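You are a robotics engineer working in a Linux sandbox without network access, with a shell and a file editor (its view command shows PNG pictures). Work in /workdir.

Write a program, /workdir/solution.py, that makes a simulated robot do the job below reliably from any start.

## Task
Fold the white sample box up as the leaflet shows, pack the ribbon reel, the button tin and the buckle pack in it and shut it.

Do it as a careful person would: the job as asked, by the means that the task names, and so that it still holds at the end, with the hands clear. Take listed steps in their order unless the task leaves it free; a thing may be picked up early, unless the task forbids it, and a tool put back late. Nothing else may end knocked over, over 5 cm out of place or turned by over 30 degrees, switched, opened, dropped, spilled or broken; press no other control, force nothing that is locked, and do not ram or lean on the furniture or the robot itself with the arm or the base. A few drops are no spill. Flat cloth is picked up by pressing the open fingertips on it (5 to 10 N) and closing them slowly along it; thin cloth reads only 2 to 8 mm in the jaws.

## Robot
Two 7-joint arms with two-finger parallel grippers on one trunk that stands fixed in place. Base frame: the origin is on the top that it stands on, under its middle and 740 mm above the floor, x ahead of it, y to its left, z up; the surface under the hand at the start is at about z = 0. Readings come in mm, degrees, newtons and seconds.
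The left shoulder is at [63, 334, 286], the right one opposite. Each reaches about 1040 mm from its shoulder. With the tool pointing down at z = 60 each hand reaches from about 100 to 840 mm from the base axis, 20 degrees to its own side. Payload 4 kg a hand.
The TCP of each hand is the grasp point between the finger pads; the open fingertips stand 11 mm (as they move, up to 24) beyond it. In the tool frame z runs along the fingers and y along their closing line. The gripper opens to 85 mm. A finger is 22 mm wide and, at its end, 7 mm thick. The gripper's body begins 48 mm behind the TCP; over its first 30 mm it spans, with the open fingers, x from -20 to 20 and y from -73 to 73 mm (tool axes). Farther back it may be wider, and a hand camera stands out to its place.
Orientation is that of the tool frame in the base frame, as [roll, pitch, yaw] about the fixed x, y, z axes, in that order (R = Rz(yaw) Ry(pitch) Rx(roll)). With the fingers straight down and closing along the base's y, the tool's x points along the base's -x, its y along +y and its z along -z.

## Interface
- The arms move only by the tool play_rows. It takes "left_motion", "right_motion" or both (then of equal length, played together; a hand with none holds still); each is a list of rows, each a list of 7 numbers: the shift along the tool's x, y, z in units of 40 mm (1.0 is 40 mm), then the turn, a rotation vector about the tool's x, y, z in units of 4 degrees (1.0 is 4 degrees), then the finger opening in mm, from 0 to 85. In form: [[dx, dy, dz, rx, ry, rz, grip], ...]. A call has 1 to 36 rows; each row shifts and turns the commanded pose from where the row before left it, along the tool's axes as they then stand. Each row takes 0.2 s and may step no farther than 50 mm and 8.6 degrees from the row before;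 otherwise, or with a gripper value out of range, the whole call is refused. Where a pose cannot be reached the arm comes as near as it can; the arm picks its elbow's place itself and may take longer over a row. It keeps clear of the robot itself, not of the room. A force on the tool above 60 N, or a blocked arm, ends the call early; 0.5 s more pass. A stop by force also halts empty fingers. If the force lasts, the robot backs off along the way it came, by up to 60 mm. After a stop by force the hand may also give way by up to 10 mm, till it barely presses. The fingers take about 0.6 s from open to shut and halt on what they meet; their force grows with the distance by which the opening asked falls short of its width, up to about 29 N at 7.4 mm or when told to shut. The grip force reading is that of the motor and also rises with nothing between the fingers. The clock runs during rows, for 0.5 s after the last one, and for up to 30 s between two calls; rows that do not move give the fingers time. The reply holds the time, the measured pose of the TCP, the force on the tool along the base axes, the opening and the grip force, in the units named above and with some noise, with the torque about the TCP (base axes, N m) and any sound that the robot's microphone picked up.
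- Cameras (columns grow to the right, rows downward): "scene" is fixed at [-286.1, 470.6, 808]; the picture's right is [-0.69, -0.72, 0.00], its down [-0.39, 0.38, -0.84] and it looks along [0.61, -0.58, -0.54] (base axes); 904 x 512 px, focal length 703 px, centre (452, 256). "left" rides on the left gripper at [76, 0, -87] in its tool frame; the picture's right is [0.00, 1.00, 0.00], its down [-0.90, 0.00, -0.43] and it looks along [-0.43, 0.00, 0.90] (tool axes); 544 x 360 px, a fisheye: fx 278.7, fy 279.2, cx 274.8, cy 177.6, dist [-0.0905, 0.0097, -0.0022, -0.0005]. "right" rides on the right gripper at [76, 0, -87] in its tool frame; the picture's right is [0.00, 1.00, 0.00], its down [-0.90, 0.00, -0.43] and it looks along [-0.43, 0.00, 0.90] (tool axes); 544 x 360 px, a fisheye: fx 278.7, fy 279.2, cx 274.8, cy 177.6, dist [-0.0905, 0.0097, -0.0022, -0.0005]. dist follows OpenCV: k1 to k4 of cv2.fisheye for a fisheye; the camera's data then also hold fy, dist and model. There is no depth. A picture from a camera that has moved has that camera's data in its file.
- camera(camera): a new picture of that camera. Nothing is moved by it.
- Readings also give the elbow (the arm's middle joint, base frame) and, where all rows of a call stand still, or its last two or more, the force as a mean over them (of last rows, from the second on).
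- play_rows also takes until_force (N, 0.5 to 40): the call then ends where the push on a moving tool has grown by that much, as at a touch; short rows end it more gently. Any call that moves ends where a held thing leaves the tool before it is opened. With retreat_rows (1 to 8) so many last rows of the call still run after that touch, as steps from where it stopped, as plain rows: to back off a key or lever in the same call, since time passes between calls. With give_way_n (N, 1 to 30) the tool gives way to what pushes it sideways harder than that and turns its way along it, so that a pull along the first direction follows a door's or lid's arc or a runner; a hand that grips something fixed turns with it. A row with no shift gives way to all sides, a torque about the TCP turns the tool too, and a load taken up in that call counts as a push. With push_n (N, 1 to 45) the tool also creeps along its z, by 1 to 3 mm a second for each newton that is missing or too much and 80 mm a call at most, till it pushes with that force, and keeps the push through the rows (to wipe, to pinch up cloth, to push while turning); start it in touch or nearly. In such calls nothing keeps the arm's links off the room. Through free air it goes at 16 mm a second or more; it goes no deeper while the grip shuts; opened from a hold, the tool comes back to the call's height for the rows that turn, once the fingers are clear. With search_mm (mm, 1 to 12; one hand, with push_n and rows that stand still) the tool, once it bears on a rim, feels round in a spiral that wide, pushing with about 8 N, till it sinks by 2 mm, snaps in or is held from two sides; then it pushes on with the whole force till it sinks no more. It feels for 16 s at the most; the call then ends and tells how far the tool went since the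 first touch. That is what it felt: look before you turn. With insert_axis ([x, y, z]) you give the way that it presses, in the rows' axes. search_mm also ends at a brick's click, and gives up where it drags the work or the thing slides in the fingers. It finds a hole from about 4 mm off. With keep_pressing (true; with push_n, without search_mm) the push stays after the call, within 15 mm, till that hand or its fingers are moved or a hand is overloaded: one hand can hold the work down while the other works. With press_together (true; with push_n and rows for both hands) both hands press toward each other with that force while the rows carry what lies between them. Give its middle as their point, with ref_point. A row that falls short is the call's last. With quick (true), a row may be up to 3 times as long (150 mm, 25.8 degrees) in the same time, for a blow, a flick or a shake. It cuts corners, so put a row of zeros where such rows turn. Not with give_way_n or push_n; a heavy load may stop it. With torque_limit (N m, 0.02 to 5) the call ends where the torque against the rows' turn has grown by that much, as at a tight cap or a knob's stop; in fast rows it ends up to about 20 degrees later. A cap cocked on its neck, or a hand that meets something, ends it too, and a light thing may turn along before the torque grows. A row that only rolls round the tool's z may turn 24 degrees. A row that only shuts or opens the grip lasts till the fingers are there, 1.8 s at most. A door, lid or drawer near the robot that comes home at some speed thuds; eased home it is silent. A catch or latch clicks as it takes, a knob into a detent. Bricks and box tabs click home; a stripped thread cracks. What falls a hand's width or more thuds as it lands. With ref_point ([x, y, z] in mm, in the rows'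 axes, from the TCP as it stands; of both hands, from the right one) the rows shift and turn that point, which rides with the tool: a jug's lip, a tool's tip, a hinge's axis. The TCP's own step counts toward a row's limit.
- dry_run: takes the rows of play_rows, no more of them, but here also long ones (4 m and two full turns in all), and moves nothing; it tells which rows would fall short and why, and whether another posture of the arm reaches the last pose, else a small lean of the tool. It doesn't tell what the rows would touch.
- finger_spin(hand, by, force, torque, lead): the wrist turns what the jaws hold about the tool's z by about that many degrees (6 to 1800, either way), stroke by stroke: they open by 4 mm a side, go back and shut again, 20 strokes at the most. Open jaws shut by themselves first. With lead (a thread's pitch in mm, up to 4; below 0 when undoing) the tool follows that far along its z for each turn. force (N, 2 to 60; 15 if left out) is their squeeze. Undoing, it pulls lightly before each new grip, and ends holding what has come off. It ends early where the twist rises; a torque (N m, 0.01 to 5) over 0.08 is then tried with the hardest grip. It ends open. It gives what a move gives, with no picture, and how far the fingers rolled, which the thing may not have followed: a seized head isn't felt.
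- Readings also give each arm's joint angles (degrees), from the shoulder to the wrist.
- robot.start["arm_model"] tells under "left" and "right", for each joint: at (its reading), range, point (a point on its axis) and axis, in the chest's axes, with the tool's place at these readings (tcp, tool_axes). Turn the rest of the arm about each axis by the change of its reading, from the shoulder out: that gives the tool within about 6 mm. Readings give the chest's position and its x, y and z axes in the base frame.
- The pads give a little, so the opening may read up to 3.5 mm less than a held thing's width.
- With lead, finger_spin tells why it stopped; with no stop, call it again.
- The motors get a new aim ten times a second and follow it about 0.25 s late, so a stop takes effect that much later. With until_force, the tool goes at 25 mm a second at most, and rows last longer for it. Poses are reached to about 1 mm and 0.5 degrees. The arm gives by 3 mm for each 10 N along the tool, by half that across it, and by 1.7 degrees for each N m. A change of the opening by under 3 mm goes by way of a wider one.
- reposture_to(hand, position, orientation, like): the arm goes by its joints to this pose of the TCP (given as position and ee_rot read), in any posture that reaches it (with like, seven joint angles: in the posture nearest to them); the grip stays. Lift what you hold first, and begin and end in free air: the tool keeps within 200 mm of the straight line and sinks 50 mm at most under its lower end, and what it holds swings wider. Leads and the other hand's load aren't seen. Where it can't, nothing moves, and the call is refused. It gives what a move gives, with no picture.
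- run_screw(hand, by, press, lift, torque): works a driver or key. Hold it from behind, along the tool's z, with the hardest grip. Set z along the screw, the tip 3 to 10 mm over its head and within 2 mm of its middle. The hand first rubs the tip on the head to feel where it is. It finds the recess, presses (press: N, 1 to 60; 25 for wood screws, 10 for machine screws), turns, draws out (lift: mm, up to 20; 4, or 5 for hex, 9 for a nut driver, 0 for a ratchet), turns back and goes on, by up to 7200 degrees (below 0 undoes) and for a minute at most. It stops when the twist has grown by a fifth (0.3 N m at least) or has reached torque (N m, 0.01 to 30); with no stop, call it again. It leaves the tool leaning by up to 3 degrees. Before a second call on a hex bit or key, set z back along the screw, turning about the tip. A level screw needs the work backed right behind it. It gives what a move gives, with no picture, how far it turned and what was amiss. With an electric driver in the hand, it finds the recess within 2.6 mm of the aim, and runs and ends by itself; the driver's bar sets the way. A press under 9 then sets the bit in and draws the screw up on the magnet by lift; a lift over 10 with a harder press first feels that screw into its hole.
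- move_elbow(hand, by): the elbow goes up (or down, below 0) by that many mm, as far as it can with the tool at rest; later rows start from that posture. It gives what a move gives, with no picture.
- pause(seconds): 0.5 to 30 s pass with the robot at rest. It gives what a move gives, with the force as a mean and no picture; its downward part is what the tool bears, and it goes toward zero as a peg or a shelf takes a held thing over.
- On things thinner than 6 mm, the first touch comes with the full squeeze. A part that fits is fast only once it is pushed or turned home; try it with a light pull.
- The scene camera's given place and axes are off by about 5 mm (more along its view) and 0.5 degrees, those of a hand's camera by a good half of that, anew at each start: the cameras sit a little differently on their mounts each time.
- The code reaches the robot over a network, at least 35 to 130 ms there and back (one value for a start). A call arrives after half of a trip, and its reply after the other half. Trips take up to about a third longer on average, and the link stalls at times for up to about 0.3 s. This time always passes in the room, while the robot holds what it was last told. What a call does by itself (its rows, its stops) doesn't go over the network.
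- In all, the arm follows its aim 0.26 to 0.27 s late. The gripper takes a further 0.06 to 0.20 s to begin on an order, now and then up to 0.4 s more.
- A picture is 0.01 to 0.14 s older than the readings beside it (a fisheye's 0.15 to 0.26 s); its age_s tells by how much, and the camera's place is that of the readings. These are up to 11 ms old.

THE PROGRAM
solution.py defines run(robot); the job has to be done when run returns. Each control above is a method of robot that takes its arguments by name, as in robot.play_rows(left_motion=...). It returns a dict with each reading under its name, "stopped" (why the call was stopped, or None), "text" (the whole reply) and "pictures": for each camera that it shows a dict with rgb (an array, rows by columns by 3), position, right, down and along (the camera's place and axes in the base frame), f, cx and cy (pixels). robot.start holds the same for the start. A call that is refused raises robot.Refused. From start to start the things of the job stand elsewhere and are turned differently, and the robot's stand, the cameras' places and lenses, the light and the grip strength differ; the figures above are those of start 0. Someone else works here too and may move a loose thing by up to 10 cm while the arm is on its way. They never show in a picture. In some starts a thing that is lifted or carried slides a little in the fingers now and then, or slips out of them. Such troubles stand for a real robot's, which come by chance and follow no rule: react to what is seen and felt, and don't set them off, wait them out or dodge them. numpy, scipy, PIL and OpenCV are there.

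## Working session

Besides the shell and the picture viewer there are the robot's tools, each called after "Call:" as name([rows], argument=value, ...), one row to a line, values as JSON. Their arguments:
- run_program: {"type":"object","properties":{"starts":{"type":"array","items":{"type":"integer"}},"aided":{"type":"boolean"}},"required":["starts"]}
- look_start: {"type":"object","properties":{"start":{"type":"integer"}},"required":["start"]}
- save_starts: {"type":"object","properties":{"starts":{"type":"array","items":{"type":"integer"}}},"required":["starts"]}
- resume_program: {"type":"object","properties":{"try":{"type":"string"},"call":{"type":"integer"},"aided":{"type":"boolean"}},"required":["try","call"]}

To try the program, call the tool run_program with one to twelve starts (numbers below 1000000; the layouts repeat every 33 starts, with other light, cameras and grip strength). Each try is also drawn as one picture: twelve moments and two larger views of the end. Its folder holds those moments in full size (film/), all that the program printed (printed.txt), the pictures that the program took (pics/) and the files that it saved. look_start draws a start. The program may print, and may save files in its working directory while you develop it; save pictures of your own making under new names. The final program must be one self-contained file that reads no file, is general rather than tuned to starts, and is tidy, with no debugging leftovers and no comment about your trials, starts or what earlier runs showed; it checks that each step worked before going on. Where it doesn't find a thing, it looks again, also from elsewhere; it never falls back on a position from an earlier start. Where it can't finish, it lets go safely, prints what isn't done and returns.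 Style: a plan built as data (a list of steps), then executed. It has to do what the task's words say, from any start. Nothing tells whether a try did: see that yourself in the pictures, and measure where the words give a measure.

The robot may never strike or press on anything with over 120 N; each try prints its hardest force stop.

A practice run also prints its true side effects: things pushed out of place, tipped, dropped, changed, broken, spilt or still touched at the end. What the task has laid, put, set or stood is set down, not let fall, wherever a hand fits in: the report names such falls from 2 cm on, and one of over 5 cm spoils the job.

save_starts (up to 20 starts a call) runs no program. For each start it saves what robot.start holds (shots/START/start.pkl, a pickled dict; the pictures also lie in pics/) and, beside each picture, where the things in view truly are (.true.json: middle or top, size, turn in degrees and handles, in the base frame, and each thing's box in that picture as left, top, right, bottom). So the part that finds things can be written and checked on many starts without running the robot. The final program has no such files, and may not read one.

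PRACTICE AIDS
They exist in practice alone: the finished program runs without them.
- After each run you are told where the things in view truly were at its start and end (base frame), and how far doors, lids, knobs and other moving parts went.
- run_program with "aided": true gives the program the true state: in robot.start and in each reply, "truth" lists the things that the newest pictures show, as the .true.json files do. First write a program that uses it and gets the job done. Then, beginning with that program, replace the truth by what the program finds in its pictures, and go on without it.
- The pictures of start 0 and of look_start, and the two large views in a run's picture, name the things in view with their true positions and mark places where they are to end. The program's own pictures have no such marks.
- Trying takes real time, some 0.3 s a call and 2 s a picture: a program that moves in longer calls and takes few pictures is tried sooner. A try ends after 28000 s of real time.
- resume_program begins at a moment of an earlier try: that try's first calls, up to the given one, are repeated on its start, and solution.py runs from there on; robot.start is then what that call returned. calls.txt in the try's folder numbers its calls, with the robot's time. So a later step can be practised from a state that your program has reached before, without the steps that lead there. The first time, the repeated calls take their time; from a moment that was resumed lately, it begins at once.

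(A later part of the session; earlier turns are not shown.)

```bash
cd /workdir; cat dev/f_job.py
```

```text
# ---------------------------------------------------------------- the job

class Moved(Exception):
    """Something is not where it was; the step has to be thought over."""


def posed(frame, run, by=np.zeros(3)):
    """Poses of a frame that lies on the table, in the base frame."""
    return [(place(frame, p) + by, spin(frame[2]) @ R, gap) for p, R, gap in run]


def way_start(frame, way):
    return posed(frame, [way.start])[0]


class Job:
    def __init__(self, robot):
        self.arms, self.sight, self.room = Arms(robot), Sight(), None
        self.angles, self.loose, self.packed = {}, {}, {}
        self.held, self.placed = None, False

    @property
    def box(self):
        return self.sight.box

    def run_of(self, way, *names, by=np.zeros(3)):
        return posed(self.box, [pose for name in names for pose in way.runs[name]], by)

    def toward(self, direction):
        return spin(self.box[2]) @ direction

    def obstacles(self, but=None):
        """Points of the card and of the trimmings that lie about."""
        return np.vstack([place(self.box, card_points(self.angles))]
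                         + [thing_points(name, *where) for name, where in self.loose.items() if name != but])

    # ------------------------------------------------------------ looking

    def views(self, cameras=CAMERAS):
        time.sleep(0.4)
        return [View(camera, self.arms.picture(camera), self.arms.balls()) for camera in cameras]

    def look_round(self, radius, height, rolls):
        """Views from high up, all round each hand."""
        arms, views = self.arms, []
        for hand in HANDS:
            here = arms.chart(hand)
            up = np.r_[here[:2], max(here[2], 690), here[3:]]
            arms.play(hand, arms.thin_out(hand, [here, up, vec(here[0], radius, height, 0, 0, here[5])]))
        for hand in HANDS:
            for roll in rolls if arms.chart(hand)[5] < 0 else rolls[::-1]:
                arms.play(hand, arms.thin_out(hand, [arms.chart(hand), np.r_[arms.chart(hand)[:5], roll]]))
                views += self.views([hand])
        return views + self.views(["scene"])

    def survey(self):
        """Finds the table and what is on it."""
        sight, views = self.sight, []
        for look in ((380, 750, (-120, 0, 120)), (420, 690, (-160, -60, 60, 160))):
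            views += self.look_round(*look)
            sight.learn_table_colour(views)
            table, table_score = sight.find_table(views)
            blank, blank_score = sight.find_blank(views, table)
            sight.expect_box(blank, 10)
            sight.fit(views)
            leaflet, leaflet_score = sight.find_leaflet(views, table)
            things = {name: sight.find_thing(views, name, table, 750, BOARD_HEIGHT) for name in THINGS}
            if table_score > 0.25 and min(blank_score, leaflet_score) > 0.6 and min(s for _, s in things.values()) > 0.35:
                break
        else:
            raise Trouble("the box, the leaflet or a trimming is not to be seen")
        table[2] += 180 * (cos(leaflet[2] - table[2]) < 0)
        board, _ = sight.find_board(views, np.mean([pose for pose, _ in things.values()], 0))
        self.room = Room(table, leaflet, board, sight.find_clutter(views, table, leaflet, board))
        self.loose = {name: (pose, BOARD_HEIGHT) for name, (pose, _) in things.items()}

    def fit(self, views, doubt, angles):
        """Fits the box to the views; tells whether it fits well."""
        self.sight.expect_box(self.box, doubt)
        for name, angle in {**self.angles, **angles}.items():
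            self.sight.expect_angle(name, angle, 12 if angle < 0 else 4)
        share, count = self.sight.fit(views)
        return share > 0.5 and count > 40

    def locate(self, doubt=4, angles={}):
        """Measures where the box is from where the hands are, and gives the views."""
        before, views = self.box, self.views()
        if not self.fit(views, doubt, angles):
            self.sight.expect_box(before, doubt)
            self.sight.search(views, 120 if not self.held else 30)
            if not self.fit(views, 5, angles):
                self.sight.expect_box(before, doubt)
                raise Trouble("the box is not to be seen as it should be")
        return views

    def confirm(self, doubt=4):
        """Looks at the box once more before a hand goes down to it."""
        before = self.box
        self.locate(doubt)
        if np.linalg.norm((self.box - before) * vec(1, 1, 4)) > 18:
            raise Moved

    def check(self, step, undone):
        """Looks whether the card stands as the step should leave it, and not at the undone angles."""
        before, views = self.box, self.views()
        if self.sight.favours(views, step.result, undone) < -0.15:
            raise Trouble(f"the {step.name} has not stayed where it should")
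        if not self.fit(views, 4, step.result):
            self.sight.expect_box(before, 4)

    def overview(self, middle):
        """Views of a place from both hands, held high over it as far as they get there."""
        self.let_go()
        views = []
        for hand in HANDS:
            self.park(hand, facing=middle)
            views += self.views([hand])
        return views + self.views(["scene"])

    def find_box(self):
        for _ in range(2):
            views = self.overview(self.box)
            before = self.box
            if self.fit(views, 8, {}):
                return
            self.sight.expect_box(before, 8)
            self.sight.search(views, 120)
            if self.fit(views, 5, {}):
                return
        self.sight.expect_box(before, 8)

    def find_thing(self, name, views, span):
        """Measures anew where a trimming lies, on the board or beside it; tells whether it was seen."""
        pose, base = self.loose[name]
        for _ in range(2):
            pose, score = self.sight.find_thing(views, name, pose, span, base)
            assumed, base = base, self.ground_at(pose)
            if score < 0.35 or base == assumed:
                break
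        if score >= 0.35:
            self.loose[name] = pose, base
        return score >= 0.35

    def ground_at(self, pose):
        point = pose * vec(1, 1, 0)
        if oblong_distance(BOARD, unplace(self.room.board, point)) < 0:
            return BOARD_HEIGHT
        return CARD if oblong_distance(PANELS["floor"][3], unplace(self.box, point)) < 0 else 0.0

    # ------------------------------------------------------------ getting about

    def go(self, hand, p, R, gap, margin=22):
        """Brings a hand to a pose through free air."""
        arms = self.arms
        route = arms.route(hand, p, R, gap, self.room, self.obstacles(arms.carried), margin)
        if route is None and not (self.held and self.held[0] != hand):
            self.park(other(hand), arm_balls(hand, [(p, R, gap)]))
            route = arms.route(hand, p, R, gap, self.room, self.obstacles(arms.carried), margin)
        if route is None:
            raise Trouble(f"there is no free path for the {hand} hand")
        if arms.play(hand, [(*pose, gap) for pose in route]):
            raise Trouble(f"the {hand} hand was stopped on its way")
        arms.reach(hand, p, R, 3)

    def hover(self, hand, pose, up=90, margin=22):
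        """Brings a hand as far above a pose as it gets with ease, for its camera to look."""
        p, R, gap = pose
        others = self.arms.centres(other(hand))
        ways = [Way((up - h) / 25, at=[(p + h * Z, R, gap)]) for h in np.linspace(0, up, 4)]
        free = [way.start for _, way, balls in rate(hand, ways, np.zeros(3), self.room)
                if ball_gap(balls, ARM_RADII, others, ARM_RADII)[0] > 25]
        self.go(hand, *(free[0] if free else pose), margin)

    def park(self, hand, keep_off=np.zeros((0, 3)), facing=None):
        """Takes a hand up, out of the way of the other arm and of these balls, or to where it sees a place."""
        arms = self.arms
        here = arms.chart(hand)
        rolls = [np.clip(here[5], -120, 120)] if facing is None else (-135, -45, 45, 135)
        C = np.array(list(product(range(-160, 161, 10), (300, 380, 460, 540), (610, 700), [0], [0], rolls)))
        P, R = from_chart(hand, C)
        joints, elbow, _ = posture(hand, P, R)
        balls = arm_centres(hand, hand_centres(P, R, arms.gap[hand]), elbow)
        others = np.vstack([arms.centres(other(hand))[0], keep_off.reshape(-1, 3)])
        cost = (np.linalg.norm((C - here) * CHART_SCALE, axis=1) / 200 + shortfall(joints, 30)
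                + shortfall(self.room.clearance(balls) - 25, 40) + 3 * shortfall(ball_gap(balls, ARM_RADII, others, ARM_RADII) - 30, 110))
        if facing is not None:
            cost += np.linalg.norm((P - 170 * R[:, :, 0] - facing)[:, :2], axis=1) / 25 + arms.random.uniform(0, 3, len(C))
        for i in np.argsort(cost)[:8]:
            route = np.isfinite(cost[i]) and arms.route(hand, P[i], R[i], arms.gap[hand], self.room, self.obstacles())
            if route:
                arms.play(hand, route)
                return

    def make_room(self, hand, poses, also=np.zeros((0, 3))):
        """Parks the other hand if it is where this one has to go, or where the box will pass."""
        balls, others = arm_balls(hand, poses), self.arms.centres(other(hand))
        if ball_gap(others, ARM_RADII, balls, ARM_RADII)[0] < 60 or len(also) and ball_gap(others, ARM_RADII, also, [0])[0] < 40:
            self.park(other(hand), balls)

    def let_go(self):
        """The pressing hand aims well below the table, so it rises straight until it is free."""
        if self.held:
            hand, self.held = self.held[0], None
            p, R = self.arms.pose(hand)
            self.arms.shift(hand, 38 * Z)
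            self.arms.play(hand, [(p - 45 * R[:, 2], R)])

    def come_down(self, hand, way):
        """Puts the shut fingers on the card."""
        self.hover(hand, way_start(self.box, way), 60)
        self.confirm()
        above, (p, R, _) = self.run_of(way, "down")
        self.arms.play(hand, [above])
        self.arms.reach(hand, p + 12 * Z, R, 1.5)
        if not self.arms.touch(hand, -20 * Z) or abs(self.arms.pose(hand)[0][2] - p[2]) > 6:
            raise Trouble("the card is not felt where it should be")
        self.held = hand, way

    def hold(self, hand, way, force):
        """Presses the card down and keeps it so."""
        arms = self.arms
        if self.held == (hand, way):
            return
        self.let_go()
        self.make_room(hand, self.run_of(way, "down"))
        self.come_down(hand, way)
        for force in (force, 0.75 * force, 0.55 * force):
            blocked = arms.stay(hand, 4, push=-force * Z, keep_pressing=True)
            for _ in range(3):
                aside = arms.force(hand) * vec(1, 1, 0)
                if not blocked and np.linalg.norm(aside) > 2.5:
                    blocked = arms.shift(hand, 0.6 * aside, push=-force * Z, keep_pressing=True)
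            if not blocked:
                return
        raise Trouble("the box can't be held down")

    def begin(self, step, force=38):
        """Picks the hands and a way, holds the box down and brings the working hand to the way's start."""
        _, hand, way, hold = choose(step, self.box, self.room, self.held)
        self.hold(other(hand), hold, force)
        self.hover(hand, way_start(self.box, way))
        self.confirm()
        self.arms.play(hand, [way_start(self.box, way)])
        return hand, way

    # ------------------------------------------------------------ sliding the box

    def slide(self, legs):
        arms = self.arms
        self.let_go()
        for hand, grip, path in legs:
            swept = place_each(path, raised(self.angles)[::5]).reshape(-1, 3)
            self.make_room(hand, [posed(pose, grip.runs["down"])[k] for pose in path for k in (0, 1)], swept)
            if grip.start[2] == 0:
                self.drag(hand, grip, path)
                return
            self.hover(hand, way_start(self.box, grip))
            self.confirm()
            above, at = self.run_of(grip, "down")
            arms.reach(hand, *above[:2], 1.5)
            if arms.play(hand, [at], until_force=5):
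                raise Trouble("the fingers don't get round the wall")
            if not 0.8 < arms.close(hand) < 16:
                raise Trouble("the wall is not in the fingers")
            fading = np.clip(1 - np.arange(len(path)) / min(4, len(path) - 1), 0, 1)
            path = path + fading[:, None] * (self.box - path[0])
            for part in np.array_split(path[1:], len(path) // 12 + 1):
                poses = [(*posed(pose, grip.runs["down"])[1][:2], 0) for pose in part]
                stopped = arms.play(hand, poses)
                p, R = arms.pose(hand)
                yaw = part[-1, 2] + wrap(bearing((R @ grip.R[-1].T)[:, 0]) - part[-1, 2])
                self.sight.expect_box(p * vec(1, 1, 0) - spin(yaw) @ grip.P[-1] * vec(1, 1, 0) + yaw * Z, 5)
                if stopped or np.linalg.norm(arms.force(hand)[:2]) > 10:
                    raise Trouble("the box catches on something")
            arms.set_gap(hand, 30)
            arms.shift(hand, 60 * Z)
            self.locate(6)

    def drag(self, hand, grip, path):
        """Moves the flat blank by pressing on it; it follows the finger by about three quarters."""
        self.come_down(hand, grip)
        self.arms.stay(hand, 3, push=-22 * Z)
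        for move in np.diff(path, axis=0):
            self.arms.shift(hand, move / 0.77, step=10, push=-22 * Z)
        self.let_go()
        self.sight.expect_box(self.box + path[-1] - path[0], 10)
        self.find_box()

    def next_step(self, todo):
        """The easiest of the steps that are due; where none is easy, the box is slid to a better place."""
        for step in todo:
            if step.action == "pack" and not step.ways:
                self.plan_packing(step, todo)
        for _ in range(4):
            due = [step for step in todo if step.stage == todo[0].stage]
            costs = [choose(step, self.box, self.room, self.held)[0] + 2 * step.troubles for step in due]
            step, walls = due[int(np.argmin(costs))], bool(wall_ways(self.angles))
            cost = min(costs) - 2 * step.troubles
            if walls and not self.placed:
                cost = max(choose(later, self.box, self.room, roughly=True)[0] for later in todo)
            self.placed = walls
            if cost < (5 if walls else 8):
                return step
            legs = best_slide(todo, self.box, self.angles, self.room, self.arms.random)
            if legs:
                self.slide(legs)
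            elif np.isfinite(min(costs)):
                return step
        raise Trouble("the hands can't get at the box")

    # ------------------------------------------------------------ folding

    def lift_edge(self, hand, way, inward, force=14):
        """Presses a fingertip against a flat panel's edge and carries it up by friction."""
        arms, inward = self.arms, self.toward(inward)
        arms.reach(hand, *self.run_of(way, "near")[-1][:2])
        arms.touch(hand, -7 * Z, 2)
        arms.shift(hand, 12 * inward - 1.2 * Z, step=5)
        for _ in range(4):
            felt = arms.force(hand)
            missing = force + felt @ inward
            if missing < 2.5:
                break
            arms.shift(hand, min(missing / 2, 5) * inward + np.clip(felt[2] - 4, -3, 6) / 3.3 * Z)
        off = arms.pose(hand)[0] - self.run_of(way, "lift")[0][0]
        arms.play(hand, self.run_of(way, "lift", by=off + 1.5 * Z)[1:])
        if np.linalg.norm(arms.force(hand)) < 2.5:
            arms.shift(hand, 25 * Z - 20 * inward)
            raise Trouble("the card's edge slipped off the finger")
        self.sight.expect_box(self.box + np.clip(off @ inward - 1.5, -3, 3) * inward, 3)

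    def fold(self, step):
        """Bends a panel well past upright and keeps it there until its crease has set."""
        arms = self.arms
        hand, way = self.begin(step)
        self.lift_edge(hand, way, -PANELS[step.name][2])
        arms.play(hand, self.run_of(way, "over"))
        arms.play(hand, self.run_of(way, "over")[-1:])
        arms.pause(4)
        arms.play(hand, self.run_of(way, "away"))
        self.check(step, dict.fromkeys(step.result, 0) | {step.name: 20})

    def tuck_in(self, step):
        arms = self.arms
        hand, way = self.begin(step)
        arms.play(hand, self.run_of(way, "near", "sweep"))
        arms.pause(3)
        arms.play(hand, self.run_of(way, "away"))
        self.check(step, {step.name: -20})

    def roll_and_lock(self, step):
        """Rolls the front wall over the ears and pinches it till its tabs click into the floor."""
        arms = self.arms
        hand, way = self.begin(step)
        self.lift_edge(hand, way, Y)
        arms.play(hand, self.run_of(way, "under", "up"))
        if arms.play(hand, self.run_of(way, "over"), until_force=20):
            raise Trouble("the inner wall does not go down")
        arms.play(hand, self.run_of(way, "pinch"))
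        for _ in range(3):
            if arms.reply[hand + "_finger_gap"] > 12:
                arms.shift(hand, self.toward(vec(0, -4, 2)))
        arms.set_gap(hand, 30)
        arms.shift(hand, 60 * Z)
        arms.play(hand, self.run_of(way, "top") * 3)
        arms.touch(hand, -15 * Z, 3)
        arms.stay(hand, 8, push=-22 * Z)
        arms.shift(hand, 50 * Z)
        self.check(step, dict(front=45, top=45, inner=45))

    def swing_up(self, step):
        """Bends the lid's creases a little, so that a finger can get behind it."""
        arms = self.arms
        hand, way = self.begin(step, 22)
        arms.play(hand, self.run_of(way, "near"))
        arms.play(hand, self.run_of(way, "grip") * 2)
        if not 0.8 < arms.close(hand) < 8:
            raise Trouble("the lid's flap is not in the fingers")
        arms.play(hand, self.run_of(way, "swing"))
        arms.pause(3)
        arms.set_gap(hand, 60)
        arms.play(hand, self.run_of(way, "away"))
        self.check(step, dict(back=0, lid=0))

    def stand_up(self, step):
        """Pushes the back wall up against the ears."""
        arms = self.arms
        hand, way = self.begin(step, 20)
        arms.play(hand, self.run_of(way, "near", "up"))
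        arms.pause(3)
        arms.play(hand, self.run_of(way, "away"))
        self.check(step, dict(back=11, lid=8))

    def shut(self, step):
        """One hand pushes the lid over near its hinge; the other one bends the flap in behind the front wall."""
        arms = self.arms
        hand, way = self.begin(step, 20)
        helper, guide = self.held
        arms.play(hand, self.run_of(way, "near", "up", "over"))
        self.let_go()
        arms.play(helper, self.run_of(guide, "ready"))
        arms.play(hand, self.run_of(way, "lower"))
        arms.play(helper, self.run_of(guide, "guide"))
        for pose in self.run_of(way, "tuck"):
            arms.play(hand, [pose], until_force=10)
        arms.shift(helper, self.toward(vec(0, -50, 20)))
        for pose in self.run_of(way, "home"):
            arms.play(hand, [pose], until_force=10)
        arms.shift(hand, 40 * Z)
        self.locate(10, step.result)
        self.make_room(hand, self.run_of(way, "front"))
        p, R, _ = self.run_of(way, "front")[0]
        arms.play(hand, [(p + 40 * Z, R)])
        arms.touch(hand, -46 * Z, 2)
        proud = arms.pose(hand)[0][2] - p[2]
        arms.shift(hand, 50 * Z)
        if proud > 4:
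            raise Trouble("the lid has not gone home")

    # ------------------------------------------------------------ packing

    def plan_packing(self, step, todo):
        """The ways to pack a thing, with the box and the other things as they will be by then."""
        earlier = [s for s in todo if s.stage < step.stage]
        angles = self.angles | {name: a for s in earlier for name, a in s.result.items()}
        packed = self.packed | {s.name: np.r_[SLOTS[s.name][:2], 90] for s in earlier if s.name in SLOTS}
        card = np.vstack([raised(angles)] + [thing_points(name, pose, CARD) for name, pose in packed.items()])
        around = [thing_points(name, *where) for name, where in self.loose.items() if name != step.name and name not in packed]
        around = np.vstack([*around, place(self.box, raised(self.angles)) if not earlier else [-1000 * Z]])
        step.ways = carry_ways(step.name, *self.loose[step.name], around, card, self.room)

    def pick_up(self, hand, name, pick):
        """Gives the thing's width in the fingers."""
        arms = self.arms
        before = self.loose[name][0]
        self.make_room(hand, posed(before, pick.runs["down"]))
        self.hover(hand, way_start(before, pick), 30)
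        if not self.find_thing(name, self.views([hand]), 40):
            self.seek(name)
            raise Moved
        pose = self.loose[name][0]
        pose[2] = before[2] + (pose[2] - before[2] + 90) % 180 - 90
        if np.linalg.norm((pose - before) * vec(1, 1, 1.5)) > 15:
            raise Moved
        above, (p, R, _) = posed(pose, pick.runs["down"])
        arms.play(hand, [above])
        arms.reach(hand, p + 28 * Z, R)
        if arms.play(hand, [(p, R)], until_force=4) and arms.pose(hand)[0][2] > p[2] + 4:
            raise Trouble(f"the fingers don't get round the {name}")
        width = arms.close(hand)
        if min(abs(2 * THINGS[name].max(0) - 1.5 - width)) > 5:
            raise Trouble(f"the {name} is not in the fingers")
        arms.carried = name
        arms.shift(hand, 75 * Z, step=25)
        return width

    def seek(self, name):
        """Looks for a thing from higher up, in ever wider bounds."""
        for span in (150, 400, 800):
            if self.find_thing(name, self.overview(self.loose[name][0]), span):
                return
        raise Trouble(f"the {name} is not to be seen")

    def pack(self, step):
        arms, name = self.arms, step.name
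        self.let_go()
        _, hand, way, _ = choose(step, self.box, self.room)
        step.ways = ()
        width = self.pick_up(hand, name, way.pick)

        def still_held():
            if arms.reply[hand + "_finger_gap"] < width - 12:
                arms.carried = None
                self.loose[name] = arms.pose(hand)[0] * vec(1, 1, 0), 0.0
                self.seek(name)
                raise Trouble(f"the {name} slipped from the fingers")
        still_held()
        self.make_room(hand, self.run_of(way, "down"))
        try:
            self.hover(hand, (*way_start(self.box, way)[:2], 0.0), 30, 40)
        finally:
            still_held()
        self.locate()
        above, (p, R, gap) = self.run_of(way, "down")
        arms.play(hand, [above[:2]])
        arms.reach(hand, p + 22 * Z, R, 1.5)
        arms.touch(hand, -30 * Z, 2)
        still_held()
        arms.set_gap(hand, gap + 2)
        arms.carried = None
        arms.shift(hand, 90 * Z, step=25)
        self.loose[name] = np.r_[place(self.box, SLOTS[name])[:2], self.box[2] + 90], CARD
        if not self.find_thing(name, self.views([hand]), 60):
            self.seek(name)
        pose, base = self.loose[name]
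        if base != CARD:
            raise Trouble(f"the {name} is not in the box")
        self.packed[name] = np.r_[unplace(self.box, pose * vec(1, 1, 0))[:2], pose[2] - self.box[2]]
        del self.loose[name]

    # ------------------------------------------------------------ the whole

    def release(self):
        """Sets down what a hand carries, and takes both hands off the box."""
        arms = self.arms
        for hand in HANDS:
            if self.held and self.held[0] == hand:
                continue
            if arms.gap[hand] == 0 and arms.reply[hand + "_finger_gap"] > 0.8:
                if arms.carried:
                    arms.touch(hand, -arms.pose(hand)[0][2] * Z, 2)
                    self.loose[arms.carried] = arms.pose(hand)[0] * vec(1, 1, 0), self.ground_at(arms.pose(hand)[0])
                arms.set_gap(hand, min(arms.reply[hand + "_finger_gap"] + 20, 85))
            arms.shift(hand, np.clip(110 - arms.pose(hand)[0][2], 0, 80) * Z)
        arms.carried = None
        self.let_go()

    def work_through(self, todo):
        """Takes the steps off the list as they get done."""
        self.survey()
        setbacks = 0
        while todo:
            step = todo[0]
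            try:
                step = self.next_step(todo)
                getattr(self, step.action)(step)
                self.angles.update(step.result)
                todo.remove(step)
            except (Moved, Trouble) as trouble:
                setbacks += 1
                step.troubles += isinstance(trouble, Trouble)
                if step.troubles > 5 or setbacks > 30:
                    raise Trouble(str(trouble) or "things keep moving")
                self.release()
                self.find_box()


def run(robot):
    job, todo = Job(robot), make_plan()
    try:
        job.work_through(todo)
    except (Trouble, robot.Refused) as trouble:
        print(f"Stopped: {trouble}.  Not done: {', '.join(map(str, todo))}.")
    else:
        print("The box is folded, packed and shut.")
    if job.room:
        job.release()
        for hand in HANDS:
            job.park(hand)
```

```bash
cd /workdir; cat dev/e_plan.py; cat dev/z_dev.py; cat dev/mk.sh dev/lg.sh dev/y1.py
```

```text
# ---------------------------------------------------------------- the plan

class Step:
    """What is done to which part, the ways for the working hand and for the one that holds the box down,
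    the creases' angles on the way and the angles afterwards."""

    def __init__(self, stage, action, name, ways=(), holds=(), through=(), result=()):
        self.stage, self.action, self.name = stage, action, name
        self.ways, self.holds, self.through, self.result = ways, holds, through, dict(result)
        self.swept, self.troubles = np.zeros((0, 3)), 0

    def __str__(self):
        return f"{self.action.replace('_', ' ')}: {self.name}"


def raised(angles, variants=({},)):
    """The card that stands off the table in any of some variants of the creases' angles."""
    card = np.vstack([card_points({**angles, **variant}) for variant in variants])
    return card[card[:, 2] > 8]


def make_plan():
    """The steps in order.  Those of one stage may be taken in any order."""
    def holds(*points):
        return hold_ways([vec(x, y, CARD) for x, y in points])

    def bending(name, *angles):
        return [{name: a} for a in angles]

    floor = holds((0, 0), (0, 50), (0, -50), (-45, 0), (45, 0))
    lid = holds((0, 220), (0, 170), (0, 265), (-45, 220), (45, 220))
    wall_top = guide_ways()
    ears = [name for name in PANELS if "ear" in name]
    standing = dict(back=90, lid=50, flap=63)
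    plan = [
        *(Step(1, "fold", f"{s} side", fold_ways(f"{s} side", (0, -40, 40), 161), floor,
               bending(f"{s} side", 30, 60, 90, 115, 140, 165), {f"{s} side": 92, f"{s} front ear": -42, f"{s} back ear": -42})
          for s in HANDS),
        *(Step(2, "tuck_in", ear, ear_ways(ear), floor, bending(ear, -42, 0, 45, 90), {ear: 84}) for ear in ears),
        Step(3, "roll_and_lock", "front", roll_ways(), holds((0, 50), (-40, 50), (40, 50)),
             [dict(front=a, top=20, inner=25) for a in (0, 25, 50, 80)],
             dict.fromkeys(["front", "top", "inner", "left side", "right side", "left front ear", "right front ear"], 90)),
        *(Step(4, "fold", f"{s} wing", fold_ways(f"{s} wing", (0, -25, 25), 170), lid,
               bending(f"{s} wing", 30, 60, 90, 115, 140, 165), {f"{s} wing": 96}) for s in HANDS),
        Step(4, "fold", "flap", fold_ways("flap", (0, -40, 40), 150), lid, bending("flap", 30, 60, 90, 115, 140), {"flap": 84}),
        Step(5, "swing_up", "lid", swing_ways(), holds(*product((0, -45, 45), (-45, -20))),
             [dict(back=0.45 * a, lid=0.6 * a, flap=90 - a) for a in (15, 30, 45, 60)], dict(back=11, lid=8, flap=52)),
        Step(6, "stand_up", "back", push_ways(20, 122), wall_top,
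             [dict(back=b, lid=l) for b, l in ((30, 15), (52, 19), (75, 25), (90, 32))], dict(back=52, lid=19, flap=63)),
        *(Step(7 + i, "pack", name) for i, name in enumerate(THINGS)),
        Step(10, "shut", "lid", push_ways(50, 181), wall_top, [dict(back=75, lid=25), standing],
             dict.fromkeys(["back", "lid", "flap", "left wing", "right wing", "left back ear", "right back ear"], 90)),
    ]
    for step in plan:
        angles = {name: a for s in plan if s.stage <= step.stage and s is not step for name, a in s.result.items()}
        if step.through:
            states = np.array([card_points({**angles, **variant}, BORDERS) for variant in step.through])
            step.swept = states[(np.ptp(states, axis=0).max(1) > 5) & (states[..., 2] > 8)]
            step.holds = clear_of(step.holds, raised(angles, step.through), 4, FINGER_BALLS * (step.holds is wall_top))
    return plan


# ---------------------------------------------------------------- choosing hands, ways and the box's place

def shortfall(value, wanted):
    """What it costs to have less room than wanted; with none at all it can't be done."""
    return np.where(value > 0, 4 * np.clip(1 - value / wanted, 0, 1) ** 2, np.inf)


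def rate(hand, ways, pose, room, skip=0):
    """For a hand and the ways' frame at pose: (cost, way, balls of the arm) of those that can be done, best first."""
    ways = [way for way in ways if hand in way.hands]
    if not ways:
        return []
    sizes = np.array([len(way.P) for way in ways])
    joints, elbow, _ = posture(hand, place(pose, np.vstack([w.P for w in ways])), spin(pose[2]) @ np.vstack([w.R for w in ways]))
    cost = vec(*[w.cost for w in ways]) + shortfall(np.minimum.reduceat(joints, sizes.cumsum() - sizes), 30)
    live = np.isfinite(cost)
    if not live.any():
        return []
    ways, elbow, sizes = [w for w, ok in zip(ways, live) if ok], elbow[live.repeat(sizes)], sizes[live]
    balls = arm_centres(hand, place(pose, np.vstack([w.centres for w in ways])), elbow)
    footing = np.where(balls[:, :2, 2] < 16, room.on_table(balls[:, :2]) + 5, np.inf).min(1)
    margins = np.minimum(room.clearance(balls, skip), footing) - 10
    cost = cost[live] + shortfall(np.minimum.reduceat(margins, sizes.cumsum() - sizes), 30)
    rated = zip(cost, ways, np.split(balls, sizes.cumsum()[:-1]))
    return sorted((entry for entry in rated if np.isfinite(entry[0])), key=lambda entry: entry[0])


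def choose(step, pose, room, held=None, roughly=False):
    """The cheapest (cost, working hand, way, hold) for a step; held = (hand, hold) costs less, as it is there."""
    best = (np.inf, None, None, None)
    if (room.look_up(room.space, place(pose, step.swept)) < 4).any():
        return best
    for hand in HANDS:
        strokes = rate(hand, step.ways, pose, room)[:4 if roughly else None]
        if not strokes or strokes[0][0] >= best[0]:
            continue
        if not step.holds:
            best = (strokes[0][0], hand, strokes[0][1], None)
            continue
        holds = rate(other(hand), step.holds[::len(step.holds) // 90 + 1 if roughly else 1], pose, room)
        if held and held[0] != hand and held[1] in step.holds:
            holds += [(-3, hold, balls) for _, hold, balls in rate(held[0], [held[1]], pose, room)]
        hold_costs, hold_balls = vec(*[h[0] for h in holds]), np.array([h[2][-1] for h in holds])
        for cost, way, balls in strokes:
            hopeful = np.flatnonzero(cost + hold_costs < best[0])
            for some in np.array_split(hopeful, len(hopeful) // 20 + 1):
                some = some[cost + hold_costs[some] < best[0]]
                if len(some):
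                    total = cost + hold_costs[some] + shortfall(ball_gap(hold_balls[some], ARM_RADII, balls, ARM_RADII) - 20, 30)
                    if total.min() < best[0]:
                        best = (total.min(), hand, way, holds[some[total.argmin()]][1])
    return best


def worth(steps, pose, room):
    """What is gained with the box at pose: by the next steps that can be done there, and a little by later ones."""
    gain, last_stage = 0.0, np.inf
    for step in steps:
        if step.stage > last_stage and gain == 0:
            break
        cost = choose(step, pose, room, roughly=True)[0]
        gain += max(GAIN - cost, 0) * (1 if step.stage <= last_stage else 0.3)
        if cost >= GAIN:
            last_stage = min(last_stage, step.stage)
    return gain


GAIN = 10.0
GRID_STEP, GRID_CELLS = vec(20, 20, 5), np.array([26, 26, 36])
BORNE = np.c_[np.vstack([oblong(150, 130), [(0, 150)]]), np.zeros(5)]


def slides(pose, angles, room, turning):
    """The poses that the box can be slid to, the effort of each and the index of the pose before it."""
    cells = GRID_CELLS * (1, 1, turning)
    shape = 2 * cells + 1
    poses = pose + (np.indices(shape).reshape(3, -1).T - cells) * GRID_STEP
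    start = len(poses) // 2
    card = np.vstack([np.unique(np.round(card_points(angles, BORDERS) / 3) * 3, axis=0), np.c_[oblong(70, 70), [10] * 4]])
    margin = room.on_table(place_each(poses, BORNE)).min(1)
    for some in np.array_split(np.r_[start, np.flatnonzero(margin > 0)], 40):
        margin[some] = np.minimum(margin[some], room.card_clearance(poses[some], card))
    away = np.linalg.norm((poses - pose) / GRID_STEP, axis=1)
    free = margin > np.minimum(8, margin[start] - 3 + 2 * away)
    effort = 1 + 4 * np.clip(1 - margin / 35, 0, 2) ** 2
    index = np.pad(np.where(free, np.arange(len(poses)), -1).reshape(shape), 1, constant_values=-1)
    graph = sparse.csr_matrix((len(poses), len(poses)))
    for move in list(product((-1, 0, 1), repeat=3))[:13]:
        a, b = index.ravel(), np.roll(index, move, (0, 1, 2)).ravel()
        a, b = a[(a >= 0) & (b >= 0)], b[(a >= 0) & (b >= 0)]
        graph += sparse.csr_matrix(((effort[a] + effort[b]) / 2 * np.linalg.norm(move), (a, b)), graph.shape)
    return poses, *dijkstra(graph, directed=False, indices=start, return_predecessors=True)


def best_slide(steps, pose, angles, room, random):
    """The legs by which to slide the box to the best place for the next steps; or None, if it is best left.
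    With no wall to take it by, it is dragged just so far that one can be put up."""
    grips = wall_ways(angles)
    poses, effort, before = slides(pose, angles, room, bool(grips))
    within = np.flatnonzero(np.isfinite(effort))
    tree, values = cKDTree(poses[within] / GRID_STEP), {}

    def value(at, bother):
        gain = worth(steps, at, room) if grips else max(worth([step], at, room) for step in steps[:2])
        return gain - bother if gain > 0 else -np.inf

    def weigh(nodes):
        values.update({n: value(poses[n], 4 + effort[n] / 12 if grips else 1 + effort[n] / 3) for n in set(nodes) - set(values)})

    def best_nodes(count):
        return sorted(values, key=values.get, reverse=True)[:count]

    likely = 1 / (effort[within] + 10)
    for _ in range(4):
        weigh(random.choice(within, 300, p=likely / likely.sum()))
        if np.isfinite(max(values.values())):
            break
    for spread in (4, 3, 2, 1.5, 1):
        around = poses[best_nodes(5)].repeat(7, 0) / GRID_STEP
        weigh(within[tree.query(around + spread * random.normal(size=around.shape))[1]])
    staying = value(pose, 0)
    grips = grips or hold_ways([vec(x, y, CARD) for x, y in product((0, -40, 40), (70, 30, 0))], (0, 12))
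    for node in best_nodes(25):
        path = [node]
        while before[path[-1]] >= 0:
            path.append(before[path[-1]])
        path = poses[path[::-1]]
        path[1:-1] = (path[:-2] + 2 * path[1:-1] + path[2:]) / 4
        legs = values[node] > staying and cut_up(path, grips, angles, room)
        if legs:
            return legs
    return None


def cut_up(path, grips, angles, room):
    """Cuts a path of the box into legs (hand, grip, poses of the box), each as long as one grip lasts."""
    grips = clear_of(grips, card_points(angles), 3, 6)
    costs = {}
    for hand, grip in product(HANDS, grips):
        P, R = place_each(path, grip.P[-1:])[:, 0], spin(path[:, 2]) @ grip.R[-1]
        joints, elbow, _ = posture(hand, P, R)
        margin = room.clearance(arm_centres(hand, place_each(path, grip.centres[-1]), elbow)) - 10
        costs[hand, grip] = grip.cost + shortfall(joints - 8, 30) + shortfall(margin, 30)
    legs, at = [], 0
    while at < len(path) - 1:
        def gain(key):
            worst = np.maximum.accumulate(costs[key][at:])
            gains = np.arange(len(worst)) + 5 * (np.arange(len(worst)) == len(worst) - 1) - 2 * worst
            return gains[1:].max(), at + 1 + gains[1:].argmax()
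        key = max(costs, key=gain)
        value, end = gain(key)
        if not np.isfinite(value):
            return None
        legs.append((*key, path[at:end + 1]))
        at = end
    return legs


SLOTS = {"ribbon reel": vec(-44, -9, CARD), "button tin": vec(44, -9, CARD), "buckle pack": vec(0, 40, CARD)}


def carry_ways(name, thing, base, around, card, room):
    """Ways to set a thing down in the box, each with a way to pick it up, in its own frame, at the same lean.
    around are points of the base frame and card points of the box frame to keep clear of."""
    half = THINGS[name].max(0)
    round_ = len(THINGS[name]) > 4
    ways = []
    for hand, lean, across in product(HANDS, (0, -18, 18, -34, 34), (0,) if round_ else (0, 1)):
        gap = min(2 * half[across] + 24, 85)
        yaws = np.arange(0, 360, 15) if round_ else vec(90, 270) + 90 * across
        picks = [grip_way(base * Z, yaw, lean, gap, abs(lean) / 12 + 2.5 * across) for yaw in yaws]
        for cost, pick, _ in rate(hand, clear_of(picks, unplace(thing, around), 2), thing, room, 6)[:1]:
            ways += [grip_way(SLOTS[name], yaw, lean, 2 * half[across] + 8, cost + abs(sin(yaw)) * round_, hands=[hand], pick=pick)
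                     for yaw in (np.arange(0, 360, 45) if round_ else vec(0, 180) + 90 * across)]
    return clear_of(ways, card, 2)


def thing_points(name, pose, base):
    outline = THINGS[name]
    rim = np.vstack([along([*a, 0], [*b, 0], 6) for a, b in zip(outline, np.roll(outline, -1, 0))])
    return place(pose, np.vstack([rim + (base + h) * Z for h in (6, THING_HEIGHT)]))


# ================================================================ development glue
import pickle, base64, traceback, sys
np.set_printoptions(precision=1, suppress=True, linewidth=220)
SHORT = {"front wall": "front", "wall top": "top", "inner wall": "inner", "back wall": "back", "lid flap": "flap",
         "left lid wing": "left wing", "right lid wing": "right wing", "": "box"}
LOG, LOOKS, DEV = open("log.txt", "w"), [], {}
def log(*a): print(*a, file=LOG, flush=True)
def abbr(n): return ''.join(w[0] for w in n.split()) if ' ' in n else n


class Spy:
    def __init__(self, robot, count=0):
        self.r, self.count, self.T, self.Refused, self.start, self.told, self.pics = robot, count, {}, robot.Refused, robot.start, {}, []
        self.keep(robot.start)

    def keep(self, reply):
        self.seen = set()
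        for t in reply.get("truth") or []:
            n = t["name"].replace("white sample box", "").strip()
            self.T[SHORT.get(n, n)] = t
            self.seen.add(SHORT.get(n, n))

    def true_box(self):
        b = self.T.get("box")
        return vec(*b["centre"][:2], b["yaw"]) if b else None

    def __getattr__(self, name):
        def call(**k):
            reply = getattr(self.r, name)(**k)
            self.count += 1
            self.keep(reply)
            if name == "camera":
                self.pics.append(self.count)
                return reply
            job = DEV["job"]; f = sys._getframe(1); names = []
            while f and len(names) < 3:
                if f.f_code.co_name not in ("play", "shift", "wrapped"): names.append(f.f_code.co_name)
                f = f.f_back
            s = f"  [{self.count} t{reply['clock']:.0f}] {'<'.join(names[:2])}"
            for hand in HANDS:
                if hand + "_motion" in k or name == "pause" and not (job.held and job.held[0] == hand):
                    F = vec(*reply.get(hand + "_mean force", reply[hand + "_contact_force"]))
                    s += f" {hand[0].upper()}{unplace(job.box, vec(*reply[hand + '_position']))} F{F @ spin(job.box[2])} g{reply[hand + '_finger_gap']:.0f}"
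            if job.held: s += f" H{reply[job.held[0] + '_contact_force'][2]:.0f}"
            if reply.get("heard"): s += f" HEARD {reply['heard']}"
            if reply.get("stopped"): s += " touch" if "as was asked" in reply["stopped"] else " STOP " + reply["stopped"][:110]
            for w in ("short", "could not", "can't"):
                if w in reply["text"]: i = reply["text"].index(w); s += " TEXT " + reply["text"][max(0, i - 60):i + 60].replace("\n", "|")
            ch = {n: t["now"] for n, t in self.T.items() if "now" in t and abs(t["now"] - self.told.get(n, 0)) > 1.5}
            self.told.update(ch)
            s += " | " + " ".join(f"{abbr(n)}={a:.0f}" for n, a in ch.items())
            if "box" in self.seen:
                b = self.true_box()
                if np.abs(b - self.told.get("_", 0)).max() > 2.5: s += f" box{b}"; self.told["_"] = b
                if self.T["box"]["tilt"] > 1: s += f" tilt{self.T['box']['tilt']}"
            log(s)
            return reply
        return call


def wrap_method(cls, name, before=None, after=None):
    plain = getattr(cls, name)
    def wrapped(self, *a, **k):
        token = before(self, *a, **k) if before else None
        try:
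            out = plain(self, *a, **k)
        except (Trouble, Moved) as e:
            if not getattr(e, "told", 0): e.told = 1; log(f"!! {name}: {type(e).__name__} {e}"); DEV["troubles"].append(f"{DEV['spy'].count}:{DEV.get('step')}:{str(e)[:40] or 'moved'}")
            raise
        if after: after(self, out, token, *a, **k)
        return out
    setattr(cls, name, wrapped)


def before_fit(sight, views):
    spy = DEV["spy"]
    LOOKS.append(dict(count=spy.count, calls=[v.call for v in views], cams=[v.camera for v in views], balls=[v.balls for v in views], state=sight.state.copy(), spread=sight.spread.copy(),
                      green=dict(sight.table_green), T=dict(spy.T), seen=set(spy.seen), step=DEV.get("step")))
    return sight.box
def after_fit(sight, out, old, views):
    spy = DEV["spy"]; b = spy.true_box(); s = f"  fit@{spy.count} share {out[0]:.2f} n{out[1]} moved{sight.box - old} sd{np.sqrt(np.diag(sight.spread)[:3])}"
    if b is not None and "box" in spy.seen:
        e = sight.box - b; e[2] = wrap(e[2]); s += f" ERR{e}"; DEV["err"].append(np.hypot(*e[:2]))
        s += " " + " ".join(f"{abbr(n)}:{a:.0f}/{spy.T[n]['now']:.0f}" for n, a in sight.angles.items() if n in spy.seen and abs(a - spy.T[n]["now"]) > 6)
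    log(s)
wrap_method(Sight, "fit", before_fit, after_fit)
wrap_method(Sight, "favours", None, lambda s, out, t, *a: log(f"  favours {out:.2f}"))
wrap_method(Sight, "search", lambda s, *a: s.box, lambda s, out, t, *a: log(f"  search moved {s.box - t}"))
def after_thing(s, out, t, views, name, *a):
    T = DEV["spy"].T.get(name)
    log(f"  find {name}@{DEV['spy'].count} {out[0]} score {out[1]:.2f}", T and f"true {T['centre']} yaw {T['yaw']} tilt {T['tilt']}")
wrap_method(Sight, "find_thing", None, after_thing)
def after_view(v, out, t, camera, data, balls): v.call, v.balls = DEV["spy"].count, balls
wrap_method(View, "__init__", None, after_view)
def before_step(job, step):
    DEV["step"] = abbr(step.name) + step.action[0]; log(f"== {step} at call {DEV['spy'].count}, box {job.box}")
for action in ("fold", "tuck_in", "roll_and_lock", "swing_up", "stand_up", "shut", "pack"): wrap_method(Job, action, before_step)
def before_slide(job, legs):
    DEV["step"] = "slide"; DEV["slides"] += 1; log("== slide", *[f"{h} {g.P[-1]} {p[0]}->{p[-1]} ({len(p)})" for h, g, p in legs])
wrap_method(Job, "slide", before_slide)
def save_state(job, todo):
    spy = DEV["spy"]
    state = dict(count=spy.count, T=spy.T, sight=job.sight.__dict__, room=DEV["room"], angles=job.angles, loose=job.loose, packed=job.packed,
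                 placed=job.placed, held=job.held and job.held[0], gap=job.arms.gap, todo=[str(s) for s in todo])
    pickle.dump(state, open(f"state{spy.count:04d}.pkl", "wb")); pickle.dump(LOOKS, open("looks.pkl", "wb"))
    if DEV.get("until") and DEV["until"](job, todo): raise SystemExit
wrap_method(Job, "next_step", save_state)
def keep_room(room, *a): DEV["room"] = a
wrap_method(Room, "__init__", keep_room)
final_run, plain_init, plain_survey, plain_plan = run, Job.__init__, Job.survey, make_plan


def run(robot):
    global make_plan
    state = pickle.loads(base64.b64decode(STATE)) if STATE else None
    spy = Spy(robot, state["count"] if state else 0)
    DEV.update(spy=spy, troubles=[], err=[0], slides=0)
    def init(job, robot):
        plain_init(job, robot); DEV["job"] = job
        if state:
            spy.T = {**state["T"], **spy.T}
            job.sight.__dict__.update(state["sight"]); job.room = Room(*state["room"]); job.arms.gap = state["gap"]
            job.angles, job.loose, job.packed, job.placed = (state[k] for k in ("angles", "loose", "packed", "placed"))
            job.held = state["held"] and (state["held"], None)
            job.survey = lambda: None
    Job.__init__ = init
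    if state: make_plan = lambda: [s for s in plain_plan() if str(s) in state["todo"]]
    try:
        final_run(spy)
    except SystemExit:
        pass
    except Exception:
        log(traceback.format_exc()); print(traceback.format_exc()[-500:])
    pickle.dump(LOOKS, open("looks.pkl", "wb"))
    print(f"calls {spy.count} t{DEV['job'].arms.reply['clock']:.0f} cpu{time.process_time():.0f} slides {DEV['slides']} maxerr {max(DEV['err']):.1f}", *DEV["troubles"][:8], sep="; ")
#!/bin/bash
# usage: mk.sh [final | state.pkl | -] [extra.py]
cd /workdir
cat dev/a_core.py dev/d_sight.py dev/b_ways.py dev/e_plan.py dev/f_job.py > solution.py
if [ "$1" != final ]; then { cat dev/z_dev.py; echo; if [ -f "$1" ]; then echo "STATE = '$(base64 -w0 $1)'"; else echo "STATE = None"; fi; [ -n "$2" ] && cat $2; } >> solution.py; fi
python3 -c "import ast;ast.parse(open('solution.py').read())" && (python3 -m pyflakes solution.py 2>/dev/null | head); wc -c solution.py
#!/bin/bash
# lg.sh [run dir or ""] [grep pattern] [tail n]
d=${1:-$(ls -d /workdir/runs/* | tail -1)}; [ -d "$d" ] || d=$(ls -d /workdir/runs/*$1 | tail -1)
grep -E "${2:-.}" $d/log.txt | sed -E 's/<work_through//; s/roll_and_lock/roll/g; s/\[ +/[/g; s/ +/ /g; s/ t[0-9]+\]/]/; s/\. / /g; s/\.\]/]/g' | cut -c1-${W:-170} | tail -${3:-40}
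def roll(job, step):
    arms = job.arms
    hand, way = job.begin(step)
    job.lift_edge(hand, way, Y)
    arms.pause(2)
    arms.play(hand, job.run_of(way, "under"))
    for pose in job.run_of(way, "up", "over", "pinch"): arms.play(hand, [pose])
    raise SystemExit
Job.roll_and_lock = roll
```

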